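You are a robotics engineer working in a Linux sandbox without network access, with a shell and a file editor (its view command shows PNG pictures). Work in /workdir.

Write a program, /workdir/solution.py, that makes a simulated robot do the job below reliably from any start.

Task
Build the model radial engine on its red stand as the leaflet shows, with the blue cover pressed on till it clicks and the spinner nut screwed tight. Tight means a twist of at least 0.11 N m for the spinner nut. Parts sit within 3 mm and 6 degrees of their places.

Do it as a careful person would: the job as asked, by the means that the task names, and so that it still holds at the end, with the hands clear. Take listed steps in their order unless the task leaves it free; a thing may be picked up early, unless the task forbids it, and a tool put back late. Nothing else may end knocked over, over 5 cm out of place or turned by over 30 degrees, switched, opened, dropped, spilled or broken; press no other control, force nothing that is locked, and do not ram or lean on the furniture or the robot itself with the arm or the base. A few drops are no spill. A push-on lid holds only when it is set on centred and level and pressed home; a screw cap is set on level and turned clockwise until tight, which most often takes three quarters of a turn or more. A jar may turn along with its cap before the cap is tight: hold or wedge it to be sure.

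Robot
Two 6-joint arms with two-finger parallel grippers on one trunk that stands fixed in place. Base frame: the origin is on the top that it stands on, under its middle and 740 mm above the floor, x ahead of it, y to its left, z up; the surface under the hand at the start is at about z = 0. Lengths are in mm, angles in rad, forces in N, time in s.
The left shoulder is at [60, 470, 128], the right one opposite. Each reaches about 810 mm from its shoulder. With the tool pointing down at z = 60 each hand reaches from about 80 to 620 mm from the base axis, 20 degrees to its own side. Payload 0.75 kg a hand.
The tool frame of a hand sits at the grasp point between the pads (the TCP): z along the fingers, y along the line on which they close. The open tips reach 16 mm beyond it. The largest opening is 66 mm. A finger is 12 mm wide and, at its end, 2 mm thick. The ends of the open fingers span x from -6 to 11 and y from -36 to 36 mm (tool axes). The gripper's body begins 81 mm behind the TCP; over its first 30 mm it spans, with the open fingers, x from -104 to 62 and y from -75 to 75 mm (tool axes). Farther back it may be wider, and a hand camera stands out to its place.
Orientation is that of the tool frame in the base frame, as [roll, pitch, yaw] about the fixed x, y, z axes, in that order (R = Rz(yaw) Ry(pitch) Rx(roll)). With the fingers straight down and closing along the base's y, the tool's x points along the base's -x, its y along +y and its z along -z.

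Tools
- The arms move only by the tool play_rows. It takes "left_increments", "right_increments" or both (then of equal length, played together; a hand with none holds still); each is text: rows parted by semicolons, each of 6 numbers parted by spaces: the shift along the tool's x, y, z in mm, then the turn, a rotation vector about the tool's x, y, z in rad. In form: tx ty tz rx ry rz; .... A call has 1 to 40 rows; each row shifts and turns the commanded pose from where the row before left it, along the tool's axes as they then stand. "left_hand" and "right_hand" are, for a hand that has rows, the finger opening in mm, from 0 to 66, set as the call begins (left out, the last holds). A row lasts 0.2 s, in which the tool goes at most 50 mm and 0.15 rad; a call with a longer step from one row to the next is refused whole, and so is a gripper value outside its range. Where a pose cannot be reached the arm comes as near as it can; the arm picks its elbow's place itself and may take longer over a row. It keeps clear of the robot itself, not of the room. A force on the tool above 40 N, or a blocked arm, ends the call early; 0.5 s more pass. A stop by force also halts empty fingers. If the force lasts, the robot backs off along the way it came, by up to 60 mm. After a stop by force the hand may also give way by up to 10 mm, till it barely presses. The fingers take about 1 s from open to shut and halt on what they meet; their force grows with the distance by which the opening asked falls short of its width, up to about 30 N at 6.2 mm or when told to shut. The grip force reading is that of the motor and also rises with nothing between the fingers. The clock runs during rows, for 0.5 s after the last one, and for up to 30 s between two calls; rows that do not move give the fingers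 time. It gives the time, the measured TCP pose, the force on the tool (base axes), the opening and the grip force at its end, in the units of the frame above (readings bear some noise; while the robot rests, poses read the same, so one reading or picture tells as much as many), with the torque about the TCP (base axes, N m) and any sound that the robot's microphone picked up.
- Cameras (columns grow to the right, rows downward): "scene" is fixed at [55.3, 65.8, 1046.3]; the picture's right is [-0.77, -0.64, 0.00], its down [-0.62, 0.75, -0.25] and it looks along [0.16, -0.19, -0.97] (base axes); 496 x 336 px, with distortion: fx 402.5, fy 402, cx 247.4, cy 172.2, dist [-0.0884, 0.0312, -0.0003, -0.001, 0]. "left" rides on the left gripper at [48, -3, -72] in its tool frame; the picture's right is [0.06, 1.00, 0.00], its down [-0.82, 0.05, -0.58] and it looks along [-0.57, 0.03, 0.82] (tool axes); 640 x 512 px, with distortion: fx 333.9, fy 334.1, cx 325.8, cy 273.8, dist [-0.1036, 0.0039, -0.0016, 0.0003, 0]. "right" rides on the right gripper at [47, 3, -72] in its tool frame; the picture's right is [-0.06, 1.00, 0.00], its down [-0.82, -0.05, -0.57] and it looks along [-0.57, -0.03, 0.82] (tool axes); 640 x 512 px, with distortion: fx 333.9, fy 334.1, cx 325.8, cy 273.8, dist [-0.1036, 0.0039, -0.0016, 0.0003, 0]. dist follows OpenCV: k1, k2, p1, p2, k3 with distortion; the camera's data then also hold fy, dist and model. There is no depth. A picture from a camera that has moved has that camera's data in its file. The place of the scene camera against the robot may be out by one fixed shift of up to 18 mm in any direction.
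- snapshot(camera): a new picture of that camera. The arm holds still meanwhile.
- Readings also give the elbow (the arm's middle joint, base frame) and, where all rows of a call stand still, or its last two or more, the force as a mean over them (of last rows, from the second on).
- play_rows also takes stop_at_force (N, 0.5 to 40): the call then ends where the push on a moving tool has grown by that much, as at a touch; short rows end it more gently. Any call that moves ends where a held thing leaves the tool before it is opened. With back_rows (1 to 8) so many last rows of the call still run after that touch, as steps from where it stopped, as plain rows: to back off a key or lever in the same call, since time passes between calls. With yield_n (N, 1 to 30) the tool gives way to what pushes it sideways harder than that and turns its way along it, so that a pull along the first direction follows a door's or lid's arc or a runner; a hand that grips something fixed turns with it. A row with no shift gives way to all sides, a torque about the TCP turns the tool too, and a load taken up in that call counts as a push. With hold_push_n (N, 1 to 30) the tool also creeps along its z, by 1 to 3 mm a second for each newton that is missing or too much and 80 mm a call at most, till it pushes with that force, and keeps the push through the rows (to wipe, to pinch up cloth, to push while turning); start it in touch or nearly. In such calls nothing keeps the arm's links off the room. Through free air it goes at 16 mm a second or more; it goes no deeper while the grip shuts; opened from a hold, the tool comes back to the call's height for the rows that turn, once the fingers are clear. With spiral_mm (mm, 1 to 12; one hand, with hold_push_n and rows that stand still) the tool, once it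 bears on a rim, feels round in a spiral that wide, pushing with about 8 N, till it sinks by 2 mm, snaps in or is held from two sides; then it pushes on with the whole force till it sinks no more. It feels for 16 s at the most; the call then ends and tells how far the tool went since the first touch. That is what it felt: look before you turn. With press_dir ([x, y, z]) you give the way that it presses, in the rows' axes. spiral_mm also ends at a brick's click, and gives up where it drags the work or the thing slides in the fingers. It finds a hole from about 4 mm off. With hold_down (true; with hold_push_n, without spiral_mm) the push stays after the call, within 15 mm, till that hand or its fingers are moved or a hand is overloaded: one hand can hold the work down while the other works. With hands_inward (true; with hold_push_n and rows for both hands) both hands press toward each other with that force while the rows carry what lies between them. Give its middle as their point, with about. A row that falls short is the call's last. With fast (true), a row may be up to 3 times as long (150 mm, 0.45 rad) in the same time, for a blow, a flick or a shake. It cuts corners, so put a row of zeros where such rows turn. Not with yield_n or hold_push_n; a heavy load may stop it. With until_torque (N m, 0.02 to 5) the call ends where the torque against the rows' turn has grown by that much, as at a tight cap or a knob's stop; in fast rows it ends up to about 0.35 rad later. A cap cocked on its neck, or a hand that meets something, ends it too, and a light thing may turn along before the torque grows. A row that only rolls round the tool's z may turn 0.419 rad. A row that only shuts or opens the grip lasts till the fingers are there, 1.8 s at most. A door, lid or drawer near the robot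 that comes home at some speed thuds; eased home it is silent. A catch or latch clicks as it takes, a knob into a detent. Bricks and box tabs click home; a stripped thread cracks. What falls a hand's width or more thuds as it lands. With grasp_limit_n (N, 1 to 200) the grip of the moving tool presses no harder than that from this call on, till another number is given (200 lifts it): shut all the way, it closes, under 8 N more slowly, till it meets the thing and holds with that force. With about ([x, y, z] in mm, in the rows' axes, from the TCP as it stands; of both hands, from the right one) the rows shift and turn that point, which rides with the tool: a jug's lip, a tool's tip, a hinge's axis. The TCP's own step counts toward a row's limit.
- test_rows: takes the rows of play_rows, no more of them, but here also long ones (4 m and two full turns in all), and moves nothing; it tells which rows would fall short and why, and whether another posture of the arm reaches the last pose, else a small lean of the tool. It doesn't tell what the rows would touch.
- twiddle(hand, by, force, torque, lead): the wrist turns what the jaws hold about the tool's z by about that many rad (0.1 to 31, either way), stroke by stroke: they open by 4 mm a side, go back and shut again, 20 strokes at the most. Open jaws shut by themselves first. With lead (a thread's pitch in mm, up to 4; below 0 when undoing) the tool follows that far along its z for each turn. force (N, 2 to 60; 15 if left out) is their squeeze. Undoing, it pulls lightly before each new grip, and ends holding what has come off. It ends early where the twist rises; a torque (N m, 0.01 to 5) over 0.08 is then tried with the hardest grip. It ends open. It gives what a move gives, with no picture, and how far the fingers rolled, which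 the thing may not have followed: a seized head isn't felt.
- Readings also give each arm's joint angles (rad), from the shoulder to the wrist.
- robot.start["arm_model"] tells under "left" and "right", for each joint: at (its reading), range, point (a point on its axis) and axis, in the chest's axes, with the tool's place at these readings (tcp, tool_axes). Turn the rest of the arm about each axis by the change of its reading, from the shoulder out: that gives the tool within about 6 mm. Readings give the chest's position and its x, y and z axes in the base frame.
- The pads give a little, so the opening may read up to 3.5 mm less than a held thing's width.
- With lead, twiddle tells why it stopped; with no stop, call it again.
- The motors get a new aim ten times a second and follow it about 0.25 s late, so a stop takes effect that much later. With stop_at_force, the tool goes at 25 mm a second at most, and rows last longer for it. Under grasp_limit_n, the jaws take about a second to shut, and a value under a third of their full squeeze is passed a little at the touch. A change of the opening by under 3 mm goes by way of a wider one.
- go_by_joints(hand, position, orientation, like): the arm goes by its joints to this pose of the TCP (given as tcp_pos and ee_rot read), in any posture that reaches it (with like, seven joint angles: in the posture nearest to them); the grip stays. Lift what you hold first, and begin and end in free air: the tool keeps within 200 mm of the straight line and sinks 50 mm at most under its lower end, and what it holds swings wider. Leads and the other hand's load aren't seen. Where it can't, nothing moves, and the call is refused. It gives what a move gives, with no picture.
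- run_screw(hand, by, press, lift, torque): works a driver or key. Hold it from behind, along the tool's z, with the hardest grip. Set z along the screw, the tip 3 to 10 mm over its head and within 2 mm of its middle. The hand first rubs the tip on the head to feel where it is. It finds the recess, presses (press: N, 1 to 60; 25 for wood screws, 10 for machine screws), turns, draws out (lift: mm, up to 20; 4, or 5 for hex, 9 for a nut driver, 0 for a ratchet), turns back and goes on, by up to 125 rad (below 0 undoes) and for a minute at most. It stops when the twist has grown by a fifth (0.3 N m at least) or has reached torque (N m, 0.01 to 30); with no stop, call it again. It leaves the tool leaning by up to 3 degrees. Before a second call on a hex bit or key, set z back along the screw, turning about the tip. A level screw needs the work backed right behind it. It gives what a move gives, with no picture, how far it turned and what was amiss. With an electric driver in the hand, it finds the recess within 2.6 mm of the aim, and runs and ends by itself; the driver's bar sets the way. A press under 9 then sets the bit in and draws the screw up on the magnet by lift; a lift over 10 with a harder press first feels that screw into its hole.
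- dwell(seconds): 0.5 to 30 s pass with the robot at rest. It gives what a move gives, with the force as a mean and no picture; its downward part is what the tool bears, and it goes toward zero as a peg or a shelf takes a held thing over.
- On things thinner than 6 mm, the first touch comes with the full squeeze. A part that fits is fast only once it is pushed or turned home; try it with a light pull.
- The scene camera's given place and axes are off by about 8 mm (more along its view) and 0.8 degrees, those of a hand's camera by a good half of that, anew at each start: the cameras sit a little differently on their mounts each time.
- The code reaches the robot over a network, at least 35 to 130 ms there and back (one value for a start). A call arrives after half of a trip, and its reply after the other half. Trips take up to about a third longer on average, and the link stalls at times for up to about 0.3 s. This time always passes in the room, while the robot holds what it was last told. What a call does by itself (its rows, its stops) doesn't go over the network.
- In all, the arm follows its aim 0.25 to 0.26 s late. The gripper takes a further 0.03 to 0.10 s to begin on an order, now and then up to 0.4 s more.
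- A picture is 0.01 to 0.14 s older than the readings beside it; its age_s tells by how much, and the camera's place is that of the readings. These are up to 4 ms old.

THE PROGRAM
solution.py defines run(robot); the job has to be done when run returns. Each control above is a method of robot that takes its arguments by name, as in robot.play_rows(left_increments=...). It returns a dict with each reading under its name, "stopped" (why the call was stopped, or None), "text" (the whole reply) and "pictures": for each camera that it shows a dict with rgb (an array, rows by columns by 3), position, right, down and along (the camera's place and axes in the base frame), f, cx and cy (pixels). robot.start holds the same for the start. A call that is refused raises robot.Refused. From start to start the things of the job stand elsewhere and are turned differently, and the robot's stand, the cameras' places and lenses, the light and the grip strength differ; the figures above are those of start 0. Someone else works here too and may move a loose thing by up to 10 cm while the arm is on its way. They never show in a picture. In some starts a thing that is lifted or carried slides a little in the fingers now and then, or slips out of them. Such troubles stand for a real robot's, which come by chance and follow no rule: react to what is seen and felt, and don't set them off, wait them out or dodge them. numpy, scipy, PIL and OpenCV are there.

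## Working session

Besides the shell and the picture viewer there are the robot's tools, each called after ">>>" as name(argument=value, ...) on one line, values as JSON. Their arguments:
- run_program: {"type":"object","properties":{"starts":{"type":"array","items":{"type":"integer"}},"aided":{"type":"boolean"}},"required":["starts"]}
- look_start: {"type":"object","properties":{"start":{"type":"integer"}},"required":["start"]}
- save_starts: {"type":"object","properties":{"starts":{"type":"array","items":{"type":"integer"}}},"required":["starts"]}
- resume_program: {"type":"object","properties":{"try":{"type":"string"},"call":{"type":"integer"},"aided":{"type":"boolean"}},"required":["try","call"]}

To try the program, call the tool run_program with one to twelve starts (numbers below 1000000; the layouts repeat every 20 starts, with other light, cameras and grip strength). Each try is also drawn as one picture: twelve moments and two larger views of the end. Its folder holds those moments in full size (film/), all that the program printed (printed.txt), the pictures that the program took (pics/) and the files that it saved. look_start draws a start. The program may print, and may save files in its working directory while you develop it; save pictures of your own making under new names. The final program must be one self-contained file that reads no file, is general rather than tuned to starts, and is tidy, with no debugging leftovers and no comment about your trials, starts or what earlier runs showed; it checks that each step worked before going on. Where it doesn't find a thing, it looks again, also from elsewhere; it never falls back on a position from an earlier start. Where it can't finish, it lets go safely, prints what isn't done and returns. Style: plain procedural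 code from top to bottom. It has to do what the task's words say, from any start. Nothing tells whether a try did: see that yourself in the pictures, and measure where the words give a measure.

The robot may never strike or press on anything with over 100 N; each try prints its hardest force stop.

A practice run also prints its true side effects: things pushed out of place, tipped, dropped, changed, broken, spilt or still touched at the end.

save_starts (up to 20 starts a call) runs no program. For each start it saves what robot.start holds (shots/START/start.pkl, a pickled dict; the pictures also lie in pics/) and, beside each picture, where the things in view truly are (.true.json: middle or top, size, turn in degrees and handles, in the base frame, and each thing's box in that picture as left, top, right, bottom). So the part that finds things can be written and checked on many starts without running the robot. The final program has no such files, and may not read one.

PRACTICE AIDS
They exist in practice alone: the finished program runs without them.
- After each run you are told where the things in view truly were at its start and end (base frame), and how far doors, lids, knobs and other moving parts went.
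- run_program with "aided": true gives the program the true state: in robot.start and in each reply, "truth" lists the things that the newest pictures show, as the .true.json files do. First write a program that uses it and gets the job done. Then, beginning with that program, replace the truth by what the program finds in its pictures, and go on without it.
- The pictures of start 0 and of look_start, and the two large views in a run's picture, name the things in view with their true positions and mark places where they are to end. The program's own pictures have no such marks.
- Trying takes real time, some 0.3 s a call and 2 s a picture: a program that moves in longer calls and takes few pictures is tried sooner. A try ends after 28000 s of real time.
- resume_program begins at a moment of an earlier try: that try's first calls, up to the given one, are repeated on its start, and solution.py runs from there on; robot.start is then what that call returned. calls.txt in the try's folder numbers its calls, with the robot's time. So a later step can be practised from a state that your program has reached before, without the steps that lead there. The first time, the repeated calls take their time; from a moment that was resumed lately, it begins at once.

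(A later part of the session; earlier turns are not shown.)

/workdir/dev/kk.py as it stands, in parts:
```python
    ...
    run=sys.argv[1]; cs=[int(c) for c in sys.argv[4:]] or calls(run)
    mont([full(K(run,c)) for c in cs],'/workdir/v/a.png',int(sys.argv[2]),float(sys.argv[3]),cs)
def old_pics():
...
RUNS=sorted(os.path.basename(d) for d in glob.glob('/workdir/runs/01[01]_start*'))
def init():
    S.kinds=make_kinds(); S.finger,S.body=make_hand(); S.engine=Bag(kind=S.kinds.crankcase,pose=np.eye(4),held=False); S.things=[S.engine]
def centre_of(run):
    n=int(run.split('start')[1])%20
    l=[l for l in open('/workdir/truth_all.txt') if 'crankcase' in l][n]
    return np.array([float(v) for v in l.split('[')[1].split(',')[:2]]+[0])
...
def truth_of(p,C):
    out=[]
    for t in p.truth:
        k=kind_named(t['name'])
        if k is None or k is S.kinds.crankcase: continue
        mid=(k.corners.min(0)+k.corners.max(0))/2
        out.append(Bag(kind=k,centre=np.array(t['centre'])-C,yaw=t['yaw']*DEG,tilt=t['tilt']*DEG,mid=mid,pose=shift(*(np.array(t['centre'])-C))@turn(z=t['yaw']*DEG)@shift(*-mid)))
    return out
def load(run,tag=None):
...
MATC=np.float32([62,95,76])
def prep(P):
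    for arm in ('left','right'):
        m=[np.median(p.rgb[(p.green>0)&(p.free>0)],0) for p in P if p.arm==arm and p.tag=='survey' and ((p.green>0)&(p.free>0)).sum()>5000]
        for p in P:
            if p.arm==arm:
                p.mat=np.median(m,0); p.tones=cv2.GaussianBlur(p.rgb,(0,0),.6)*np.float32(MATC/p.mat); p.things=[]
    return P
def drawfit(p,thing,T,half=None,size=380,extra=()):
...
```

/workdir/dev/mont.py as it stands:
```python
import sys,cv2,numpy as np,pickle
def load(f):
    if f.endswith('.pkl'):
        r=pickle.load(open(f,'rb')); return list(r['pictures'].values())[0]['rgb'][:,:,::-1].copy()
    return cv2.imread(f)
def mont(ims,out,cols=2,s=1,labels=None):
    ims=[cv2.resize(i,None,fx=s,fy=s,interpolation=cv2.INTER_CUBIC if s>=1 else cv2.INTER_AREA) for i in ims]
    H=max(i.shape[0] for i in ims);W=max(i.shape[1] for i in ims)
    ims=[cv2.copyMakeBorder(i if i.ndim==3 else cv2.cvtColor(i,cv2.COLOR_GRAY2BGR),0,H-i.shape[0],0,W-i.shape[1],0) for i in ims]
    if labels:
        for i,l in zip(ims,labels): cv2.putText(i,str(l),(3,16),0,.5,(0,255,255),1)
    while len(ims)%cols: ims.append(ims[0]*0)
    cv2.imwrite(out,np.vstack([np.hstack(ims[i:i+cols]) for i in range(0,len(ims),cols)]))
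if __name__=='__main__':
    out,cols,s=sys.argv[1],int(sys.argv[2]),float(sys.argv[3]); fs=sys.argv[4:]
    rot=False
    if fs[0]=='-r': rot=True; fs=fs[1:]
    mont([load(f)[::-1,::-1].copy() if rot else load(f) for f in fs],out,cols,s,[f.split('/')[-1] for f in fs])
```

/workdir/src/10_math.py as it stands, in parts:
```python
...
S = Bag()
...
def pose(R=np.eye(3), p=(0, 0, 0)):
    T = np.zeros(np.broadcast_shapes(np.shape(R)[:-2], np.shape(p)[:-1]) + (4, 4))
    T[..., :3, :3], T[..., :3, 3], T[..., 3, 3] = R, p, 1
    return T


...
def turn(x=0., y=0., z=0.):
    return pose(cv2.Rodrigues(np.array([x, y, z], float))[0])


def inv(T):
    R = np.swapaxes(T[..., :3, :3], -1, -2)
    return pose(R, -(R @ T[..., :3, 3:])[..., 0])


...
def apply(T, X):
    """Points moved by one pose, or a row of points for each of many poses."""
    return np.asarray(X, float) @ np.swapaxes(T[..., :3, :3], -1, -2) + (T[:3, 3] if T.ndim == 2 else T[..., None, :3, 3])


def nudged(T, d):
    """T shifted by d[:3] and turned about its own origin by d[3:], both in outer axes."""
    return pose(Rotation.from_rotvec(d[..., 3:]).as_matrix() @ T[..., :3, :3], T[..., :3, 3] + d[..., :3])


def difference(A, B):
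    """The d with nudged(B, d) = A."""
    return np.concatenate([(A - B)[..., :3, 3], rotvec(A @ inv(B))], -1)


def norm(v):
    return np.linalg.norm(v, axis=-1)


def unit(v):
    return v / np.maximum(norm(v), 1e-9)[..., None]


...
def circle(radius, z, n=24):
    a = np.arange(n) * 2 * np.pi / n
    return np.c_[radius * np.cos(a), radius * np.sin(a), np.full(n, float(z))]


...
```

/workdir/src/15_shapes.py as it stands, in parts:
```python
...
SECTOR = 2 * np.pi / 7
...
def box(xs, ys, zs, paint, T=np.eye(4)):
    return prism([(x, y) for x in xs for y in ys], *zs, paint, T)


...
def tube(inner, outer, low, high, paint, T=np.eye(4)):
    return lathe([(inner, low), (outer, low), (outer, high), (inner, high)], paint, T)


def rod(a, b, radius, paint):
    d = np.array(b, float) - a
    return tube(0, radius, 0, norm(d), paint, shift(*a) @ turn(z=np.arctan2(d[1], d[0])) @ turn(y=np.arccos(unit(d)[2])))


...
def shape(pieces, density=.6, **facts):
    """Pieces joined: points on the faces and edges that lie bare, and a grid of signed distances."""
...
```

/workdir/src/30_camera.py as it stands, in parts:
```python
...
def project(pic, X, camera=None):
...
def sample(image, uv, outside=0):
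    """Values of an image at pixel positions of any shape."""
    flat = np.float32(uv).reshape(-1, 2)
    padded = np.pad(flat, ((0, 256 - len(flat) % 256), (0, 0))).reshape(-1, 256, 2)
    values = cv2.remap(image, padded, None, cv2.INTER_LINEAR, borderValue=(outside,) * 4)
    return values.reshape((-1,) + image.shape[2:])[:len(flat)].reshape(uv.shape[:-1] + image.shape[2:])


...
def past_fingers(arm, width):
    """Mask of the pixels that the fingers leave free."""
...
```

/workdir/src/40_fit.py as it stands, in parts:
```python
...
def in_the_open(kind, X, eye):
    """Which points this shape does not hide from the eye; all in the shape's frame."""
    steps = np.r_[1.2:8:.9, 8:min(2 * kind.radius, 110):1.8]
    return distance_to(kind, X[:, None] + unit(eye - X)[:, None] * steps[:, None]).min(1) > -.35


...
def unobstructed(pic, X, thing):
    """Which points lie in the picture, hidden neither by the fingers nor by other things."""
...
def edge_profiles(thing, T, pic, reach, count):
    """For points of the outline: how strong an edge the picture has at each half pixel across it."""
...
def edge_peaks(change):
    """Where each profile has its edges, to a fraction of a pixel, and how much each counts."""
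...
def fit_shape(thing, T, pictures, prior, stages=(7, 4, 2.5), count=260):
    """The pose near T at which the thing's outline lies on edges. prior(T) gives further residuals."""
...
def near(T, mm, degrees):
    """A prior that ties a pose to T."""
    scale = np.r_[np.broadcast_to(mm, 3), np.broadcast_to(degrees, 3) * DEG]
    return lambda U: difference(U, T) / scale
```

View /workdir/v/b.png

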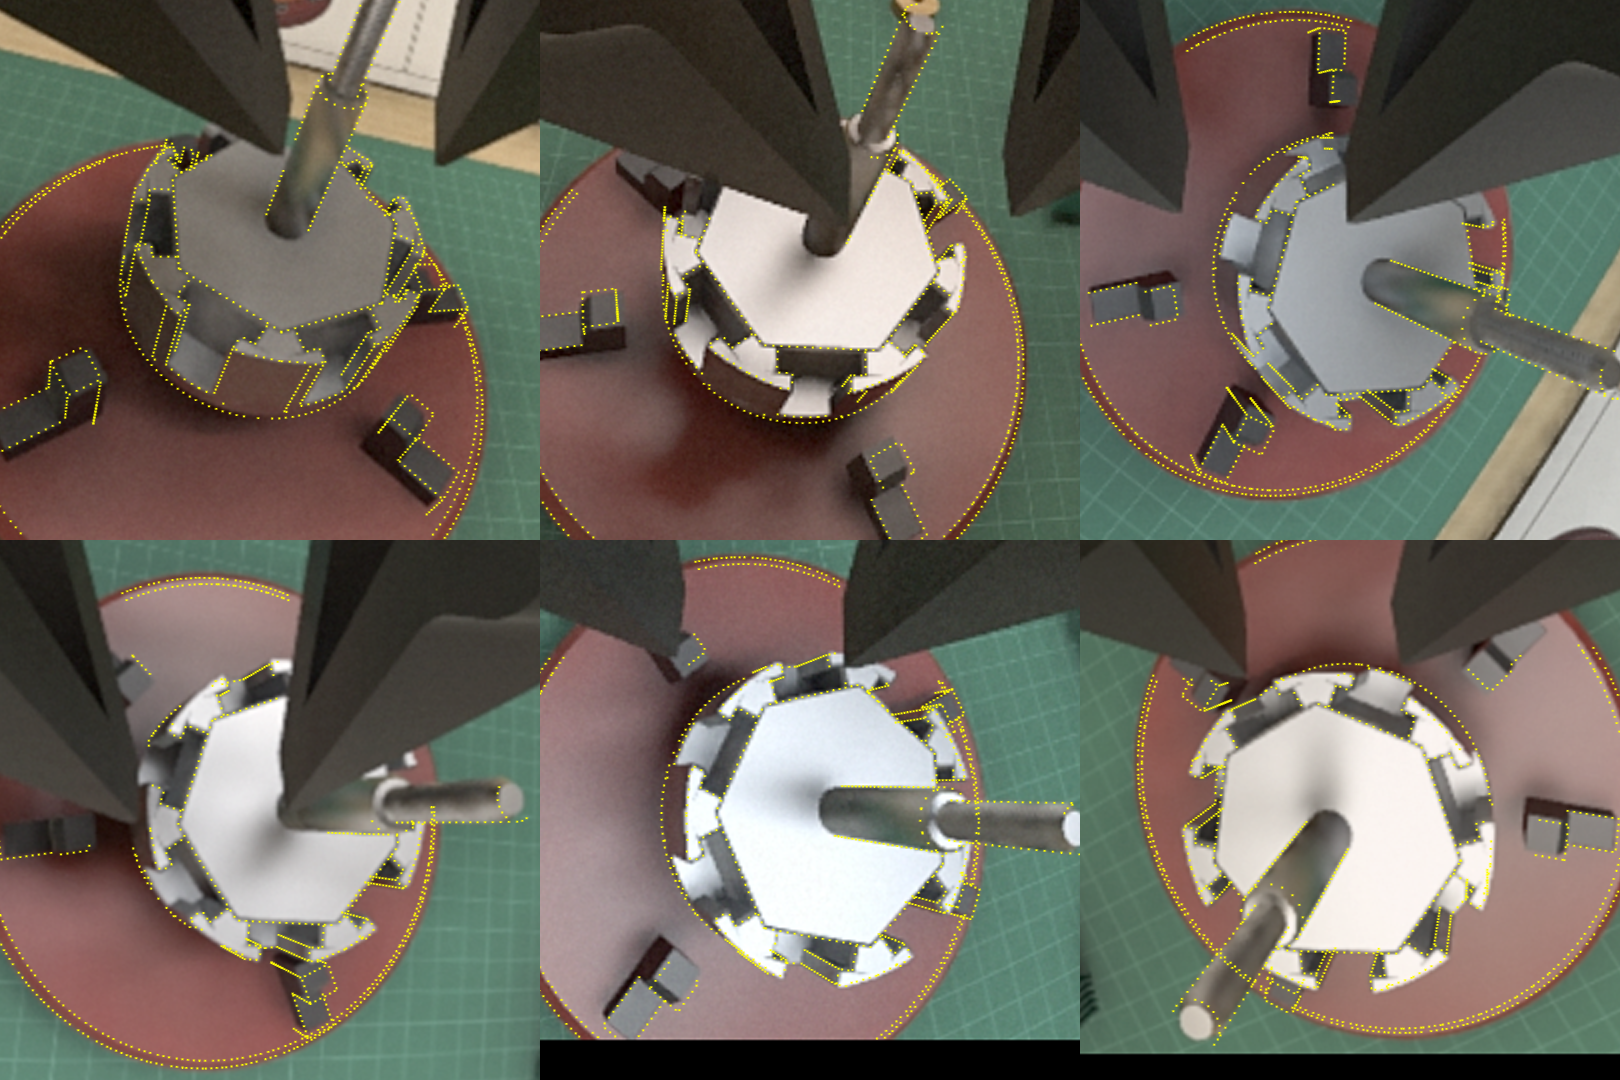

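```bash
cd /workdir; cat > dev/data.py <<'E'
from kk import *
init()
def cached():
    f='/tmp/sets.pkl'
    if not os.path.exists(f):
        out={}
        for run in RUNS:
            P=prep(load(run))
            for p in P:
                p.rgb8=p.rgb.astype('u1'); del p.rgb,p.green,p.red,p.free,p.tones,p.png
            out[run]=P
            pickle.dump(P,open('/tmp/set_%s.pkl'%run,'wb')); out[run]=None
        pickle.dump(1,open(f,'wb'))
def pics(run,tag=''):
    cached(); P=[p for p in pickle.load(open('/tmp/set_%s.pkl'%run,'rb')) if p.tag.startswith(tag)]
    for p in P:
        p.rgb=np.float32(p.rgb8); p.free=past_fingers(p.hand,p.width); p.tones=cv2.GaussianBlur(p.rgb,(0,0),.6)*np.float32(MATC/p.mat)
    return P
def sets(run,name=''):
    P=pics(run,'close '+name); C=centre_of(run); out=[]
    for tag in dict.fromkeys(p.tag for p in P):
        ps=[p for p in P if p.tag==tag]; nm=' '.join(tag.split()[1:-2]); xy=np.array(tag.split()[-2:],float)
        tr=[t for t in truth_of(ps[-1],C) if t.kind.name==nm and norm(t.pose[:2,3]-xy)<6]
        if tr: out.append((tr[0],ps))
    return out
def ruled(im,ur,vr,s,step=1):
    im=np.clip(im,0,255).astype('u1')[:,:,::-1].copy()
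    for u in np.arange(np.ceil(ur[0]),ur[1],step):
        for v in np.arange(np.ceil(vr[0]),vr[1],step):
            cv2.circle(im,(int(round((u-ur[0])*s)),int(round((v-vr[0])*s))),1,(0,0,255) if u%5==0 and v%5==0 else (255,120,0),-1 if u%5==0 and v%5==0 else 0) if (u%5==0 or v%5==0) else 0
        if u%5==0: cv2.putText(im,'%d'%u,(int((u-ur[0])*s)-8,im.shape[0]-3),0,.4,(0,255,255),1)
    for v in np.arange(np.ceil(vr[0]/5)*5,vr[1],5): cv2.putText(im,'%d'%v,(1,int((v-vr[0])*s)+4),0,.4,(0,255,255),1)
    return im
E
cat > /tmp/g.py <<'E'
from data import *
s=24; ur=(20,36); vr=(-16,16); acc={z:[] for z in (66,67,68)}
U,V=np.meshgrid(np.arange(*ur,1/s),np.arange(*vr,1/s))
for run in RUNS:
  for p in pics(run,'engine'):
    if not hasattr(p,'grid'): continue
    f=fit_shape(S.engine,np.eye(4),[p],near(np.eye(4),[1,1,.05],[.05,.05,.5]),count=600)
    print(run[-2:],p.arm[0],difference(f.pose,np.eye(4))[[0,1,5]]*[1,1,57],end='; ')
    for k in range(7):
        T=turn(z=k*SECTOR); X=apply(T,[(20,-12,67),(34,12,67),(20,12,67),(34,-12,67),(27,0,67.5)])
        if not unobstructed(p,X,S.engine).all() or not in_the_open(S.engine.kind,X+[0,0,.5],p.camera[:3,3]).all(): continue
        for z in acc:
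            im=sample(p.tones,project(p,apply(T,np.stack([U,V,U*0+z],-1)))); acc[z].append(np.uint8(np.clip(im/np.median(im[:,:3*s])*170,0,255)))
print(len(acc[67]))
mont([ruled(np.mean(acc[z],0),ur,vr,s) for z in acc],'/workdir/v/a.png',3,1)
m=np.mean(acc[67],0)[...,1]
def edges(pr,x0):
    g=np.abs(np.gradient(pr)); return [(round(x0+i/s,2),round(g[i]*s)) for i in range(1,len(g)-1) if g[i]==g[max(0,i-8):i+9].max() and g[i]*s>12]
print('radial mid',edges(m[int(13*s):int(19*s)].mean(0),20)); print('radial v=7',edges((m[int(22.5*s):int(23.5*s)]+m[int(8.5*s):int(9.5*s)]).mean(0)/2,20))
print('tang r=27',edges(m[:,int(6*s):int(8.5*s)].mean(1),-16)); print('tang r=31',edges(m[:,int(10.5*s):int(11.5*s)].mean(1),-16))
E
./py /tmp/g.py
```

```text
20 l [ 0.4   0.08 -0.07]; 20 l [0.45 0.56 0.01]; 20 l [0.16 0.43 0.  ]; 20 r [ 0.53  0.38 -0.06]; 20 r [ 0.64  0.39 -0.4 ]; 20 r [ 0.35  0.45 -0.3 ]; 23 l [-0.02  0.19  0.04]; 23 l [0.43 0.35 0.02]; 23 l [0.11 0.13 0.09]; 23 r [0.6  0.04 0.05]; 23 r [-0.08  0.13  0.03]; 23 r [0.45 0.01 0.02]; 21 l [ 0.29  0.22 -0.02]; 21 l [ 0.54 -0.26 -0.09]; 21 l [-0.04  0.13  0.07]; 21 r [0.57 0.67 0.11]; 21 r [ 0.41  0.08 -0.15]; 21 r [ 0.33  0.59 -0.23]; 22 l [0.13 0.26 0.2 ]; 22 l [ 0.71  0.13 -0.12]; 22 l [ 0.6 -0.2  0.2]; 22 r [0.75 0.92 0.2 ]; 22 r [ 0.15  0.17 -0.09]; 22 r [ 0.38  0.73 -0.13]; 24 l [-0.08 -0.03 -0.02]; 24 l [ 0.36  0.22 -0.08]; 24 l [ 0.51  0.37 -0.24]; 24 r [0.35 0.04 0.09]; 24 r [ 0.18  0.21 -0.01]; 24 r [0.4  0.05 0.01]; 29 l [0.07 0.48 0.36]; 29 l [ 0.11 -0.23  0.29]; 29 l [ 0.38  0.41 -0.06]; 29 r [0.46 0.11 0.07]; 29 r [0.44 0.04 0.02]; 29 r [0.82 0.96 0.09]; 32 l [ 0.11  0.2  -0.04]; 32 l [0.47 0.27 0.3 ]; 32 l [0.55 0.11 0.07]; 32 r [ 0.05  0.15 -0.03]; 32 r [0.44 0.91 0.23]; 32 r [0.32 0.53 0.02]; 33 l [ 0.69 -0.91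 -0.51]; 33 l [-0.21  1.07  0.24]; 33 l [ 0.88 -1.33  0.27]; 33 r [-0.03  0.44 -0.24]; 33 r [-0.1   0.15  0.15]; 33 r [0.41 0.07 0.03]; 35 l [ 0.06  0.15 -0.07]; 35 l [0.02 0.25 0.14]; 35 l [ 0.5   0.13 -0.18]; 35 r [ 0.17 -0.05 -0.15]; 35 r [ 0.26 -0.17  0.03]; 35 r [ 0.29  0.35 -0.  ]; 36 l [0.15 0.26 0.04]; 36 l [ 0.01 -0.04 -0.01]; 36 l [ 0.79  0.21 -0.1 ]; 36 r [ 0.48  0.19 -0.03]; 36 r [-0.04  0.33  0.04]; 36 r [ 0.6   0.67 -0.29]; 38 l [ 0.21 -0.08 -0.03]; 38 l [ 0.03  0.28 -0.1 ]; 38 l [ 0.03 -0.13  0.03]; 38 r [ 0.07  0.07 -0.04]; 38 r [ 0.48  0.45 -0.12]; 38 r [0.18 0.7  0.07]; 260
radial mid [(24.08, 65)]
radial v=7 [(24.04, 69), (29.92, 75), (32.54, 74)]
tang r=27 [(-9.0, 66), (9.04, 67)]
tang r=31 [(-11.71, 29), (-6.04, 60), (6.04, 59), (11.79, 27)]
```

View /workdir/v/a.png

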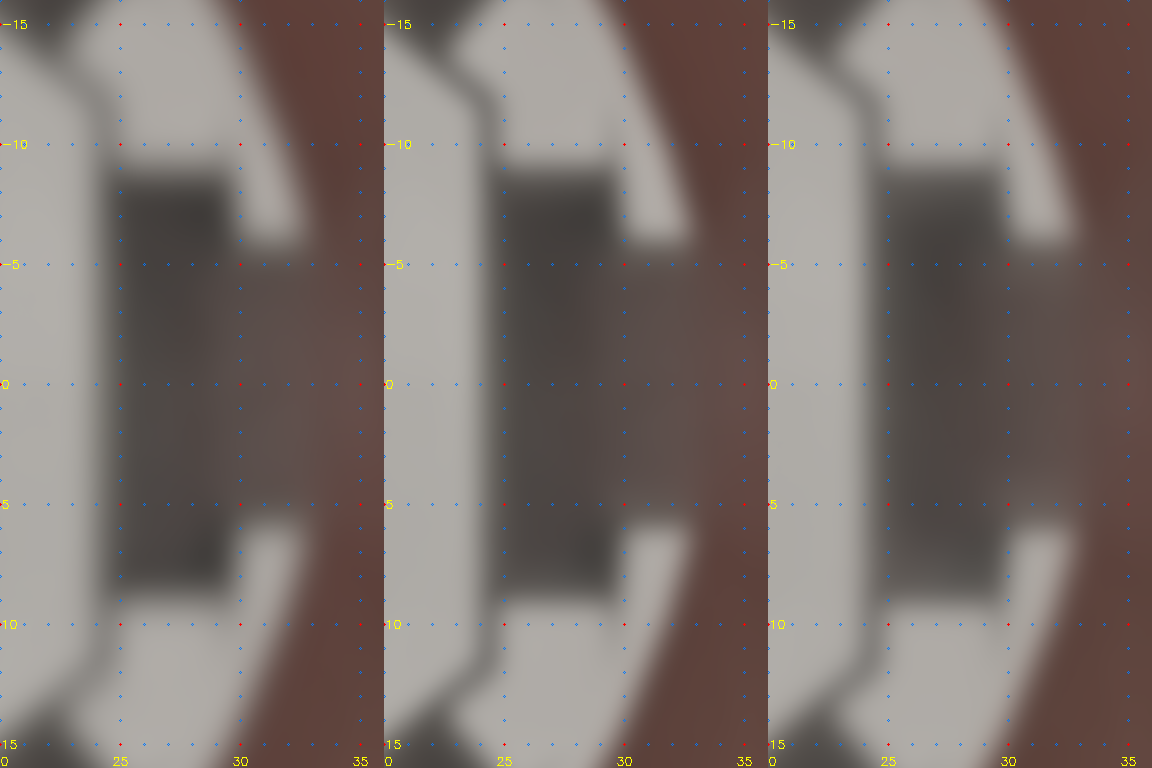

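```bash
cd /workdir; cat > dev/dims.py <<'E'
from data import *
from scipy.spatial import cKDTree
def feat(e): return np.c_[e[:,0],3*unit(e[:,2]+e[:,3]),3*np.abs(e[:,1])]
def refine(make,th,items,rounds=4,sig=.7,count=400,density=.6):
    """items: (pose, pics, prior)"""
    names=list(th); x0=np.array([th[n] for n in names],float); x=x0.copy(); poses=[i[0] for i in items]
    for it in range(rounds):
        k=shape(make(Bag(**dict(zip(names,x)))),density); thing=Bag(kind=k,held=False)
        D=[]
        for j in range(len(x)):
            e=shape(make(Bag(**dict(zip(names,x+.1*np.eye(len(x))[j])))),density).edges
            i=cKDTree(feat(e)).query(feat(k.edges))[1]; d=e[i,0]-k.edges[:,0]; d-=e[i,1]*np.sum(d*e[i,1],1)[:,None]
            d[norm(d)>.25]=0; D.append(d*10)
        D=np.array(D); tree=cKDTree(k.edges[:,0])
        H=np.eye(len(x))/sig**2; g=(x0-x)/sig**2; ms=[]; ds=[]
        for n,(T0,ps,prior) in enumerate(items):
            f=fit_shape(thing,poses[n],ps,prior,(4,2.5),count); T=poses[n]=f.pose; ms.append(f.match); ds.append(difference(T,T0))
            if not f.points: continue
            X,across,change=[np.concatenate(q) for q in zip(*[edge_profiles(thing,T,p,3,count) for p in ps])]
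            places,peak,strength=edge_peaks(change); pull=peak*strength*np.exp(-.5*(places/(1.3 if it<rounds-2 else .9))**2); tot=pull.sum(1)
            e=(pull*places).sum(1)/(tot+1e-9); W=tot/(tot+.08)/4
            a=across/np.sum(across**2,1)[:,None]; J=np.c_[a,np.cross(X-T[:3,3],a)]
            B=np.einsum('jnc,nc->nj',D[:,tree.query(apply(inv(T),X))[1]],a@T[:3,:3])
            r=prior(T); P=np.array([prior(nudged(T,d))-r for d in np.eye(6)*1e-4]).T*1e4
            A=np.linalg.inv((J.T*W)@J+P.T@P); C=(J.T*W)@B
            H+=(B.T*W)@B-C.T@A@C; g+=(B.T*W)@e-C.T@A@((J.T*W)@e-P.T@r)
        x=x+1.2*np.linalg.solve(H,g); ds=np.array(ds)*[1,1,1,57,57,57]
        if it in (0,rounds-1): print('match %.3f'%np.mean(ms),'mean',np.median(ds,0),'sd',ds.std(0))
    print(', '.join('%s=%.2f(%.2f)'%(n,v,s) for n,v,s in zip(names,x,np.sqrt(np.diag(np.linalg.inv(H))))))
    return thing,poses
def level_items(name,zs=.4,yaw=2,maxn=40):
    out=[]
    for run in RUNS:
        for t,ps in sets(run,name):
            if t.tilt<.005 and all(hasattr(p,'grid') for p in ps) and len(out)<maxn:
                T=t.pose.copy(); g=min((0,11,18),key=lambda g:abs(T[2,3]+t.kind.corners[:,2].min()-g)); T[2,3]=g-t.kind.corners[:,2].min(); T[:2,3]+=[.3,.25]
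                for p in ps: p.rgb=p.rgb8
                out.append((T,ps,near(T,[.5,.5,zs],[.5,.5,yaw])))
    print(name,len(out)); return out
E
cat > /tmp/g.py <<'E'
from dims import *
def cyl(t):
    along = turn(y=np.pi / 2)
    pieces = [box((t.f0, t.f1), (-t.fw, t.fw), (t.fb, t.ft), 'steel'), box((t.f1-.3, t.b0+.2), (-t.nw, t.nw), (t.fb, t.ft), 'steel'),
              tube(0, t.br, t.b0, t.h0+.1, 'black', along), box((t.h0, t.h1), (-t.hw, t.hw), (-12, t.ht), 'steel')]
    for s in (-1, 1):
        pieces += [box((t.r0, t.r1), (t.rv0 * s, t.rv1 * s), (t.rb, t.rt), 'black'), rod((t.p0, t.pv0 * s, t.pz0), (21, t.pv1 * s, t.pz1), t.pr, 'steel')]
    return pieces
items=level_items('finned cylinder',.2,1)
th,poses=refine(cyl,dict(f0=-28.5,f1=-24.2,fw=8,fb=-9,ft=9,nw=5,br=11,b0=-18.7,h0=11.5,h1=24,hw=12,ht=12,r0=19.5,r1=28.5,rv0=4,rv1=11.5,rb=6,rt=16,p0=-16,pv0=3,pz0=13,pv1=7.4,pz1=14.5,pr=1.1),items,8)
mont([drawfit(i[1][-1],th,T) for i,T in list(zip(items,poses))[::3][:12]],'/workdir/v/a.png',4,1)
E
time ./py /tmp/g.py
```

```text
finned cylinder 40
match 0.500 mean [-0.19  0.28 -0.05  0.03  0.35  0.01] sd [0.44 0.5  0.22 0.55 0.48 0.36]
match 0.643 mean [-0.22  0.13 -0.02 -0.01 -0.13  0.11] sd [0.48 0.42 0.15 0.31 0.25 0.28]
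f0=-28.58(0.08), f1=-24.39(0.09), fw=7.99(0.03), fb=-7.46(0.20), ft=8.76(0.08), nw=5.17(0.03), br=11.53(0.02), b0=-18.08(0.08), h0=10.62(0.08), h1=22.43(0.08), hw=12.16(0.02), ht=11.61(0.07), r0=18.92(0.08), r1=27.99(0.08), rv0=4.04(0.02), rv1=10.47(0.02), rb=5.62(0.15), rt=16.03(0.07), p0=-17.75(0.10), pv0=3.02(0.02), pz0=13.41(0.08), pv1=7.47(0.02), pz1=15.04(0.09), pr=0.66(0.01)
real	0m29.141s
user	0m28.410s
sys	0m0.604s
```

View /workdir/v/a.png

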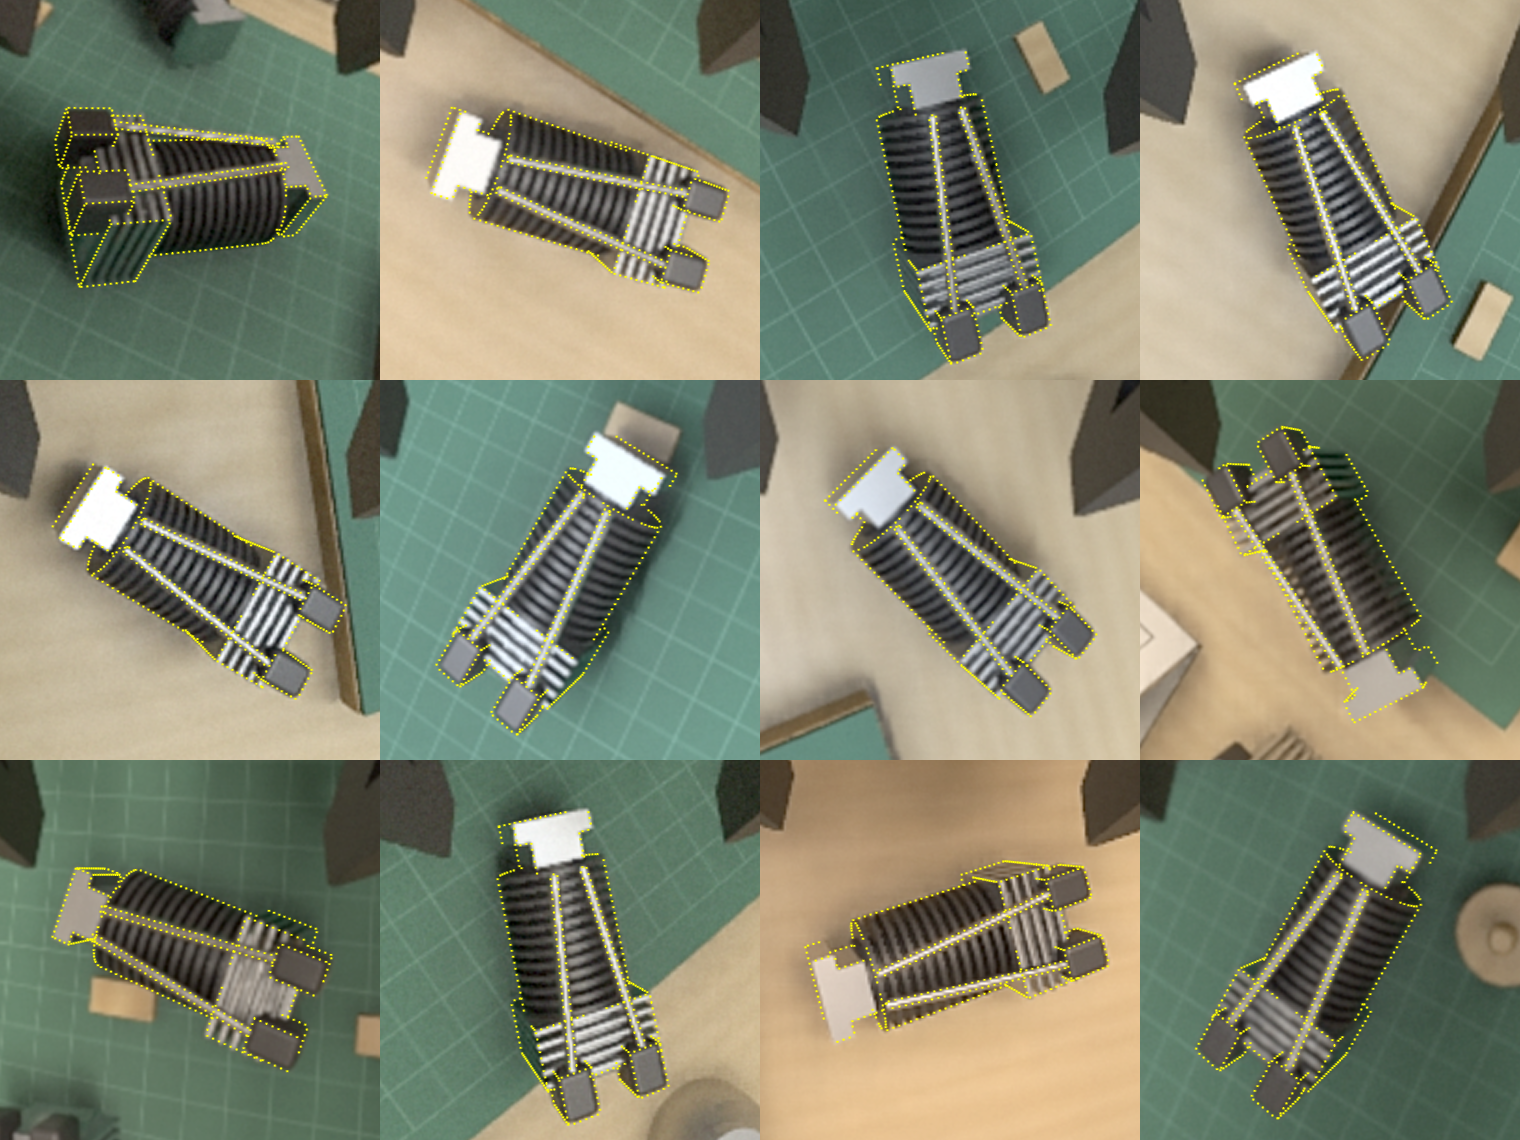

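```bash
cd /workdir; ls; ls src dev; wc -l src/*; cat build.sh; cat py
```

```text
__pycache__
build.sh
dev
pics
py
runs
shots
solution.py
src
start0
truth_all.txt
v
dev:
base0.py
cal4.py
data.py
dims.py
fitkin.py
geo.py
kin.py
kin12.pkl
kin3.pkl
kk.py
mont.py
pics4.pkl
x1.py
x2.py
x3.py
x4.py
xc.py
zoom.py

src:
10_math.py
15_shapes.py
20_motion.py
25_world.py
30_camera.py
40_fit.py
80_start.py
dbg.py
  152 src/10_math.py
  173 src/15_shapes.py
  174 src/20_motion.py
   84 src/25_world.py
  295 src/30_camera.py
   95 src/40_fit.py
   26 src/80_start.py
   41 src/dbg.py
 1040 total
#!/bin/bash
# build.sh main.py ... -> debug build with those files; build.sh final -> clean build
cd /workdir/src
if [ "$1" = final ]; then cat [0-9]*.py | grep -v '# DBG' > ../solution.py
else cat [0-9]*.py dbg.py "$@" > ../solution.py; fi
python3 -m py_compile ../solution.py && wc -l ../solution.py
#!/bin/bash
cd /workdir/dev; PYTHONPATH=/workdir/dev:$PYTHONPATH OMP_NUM_THREADS=1 OPENBLAS_NUM_THREADS=1 exec python3 "$@"
```

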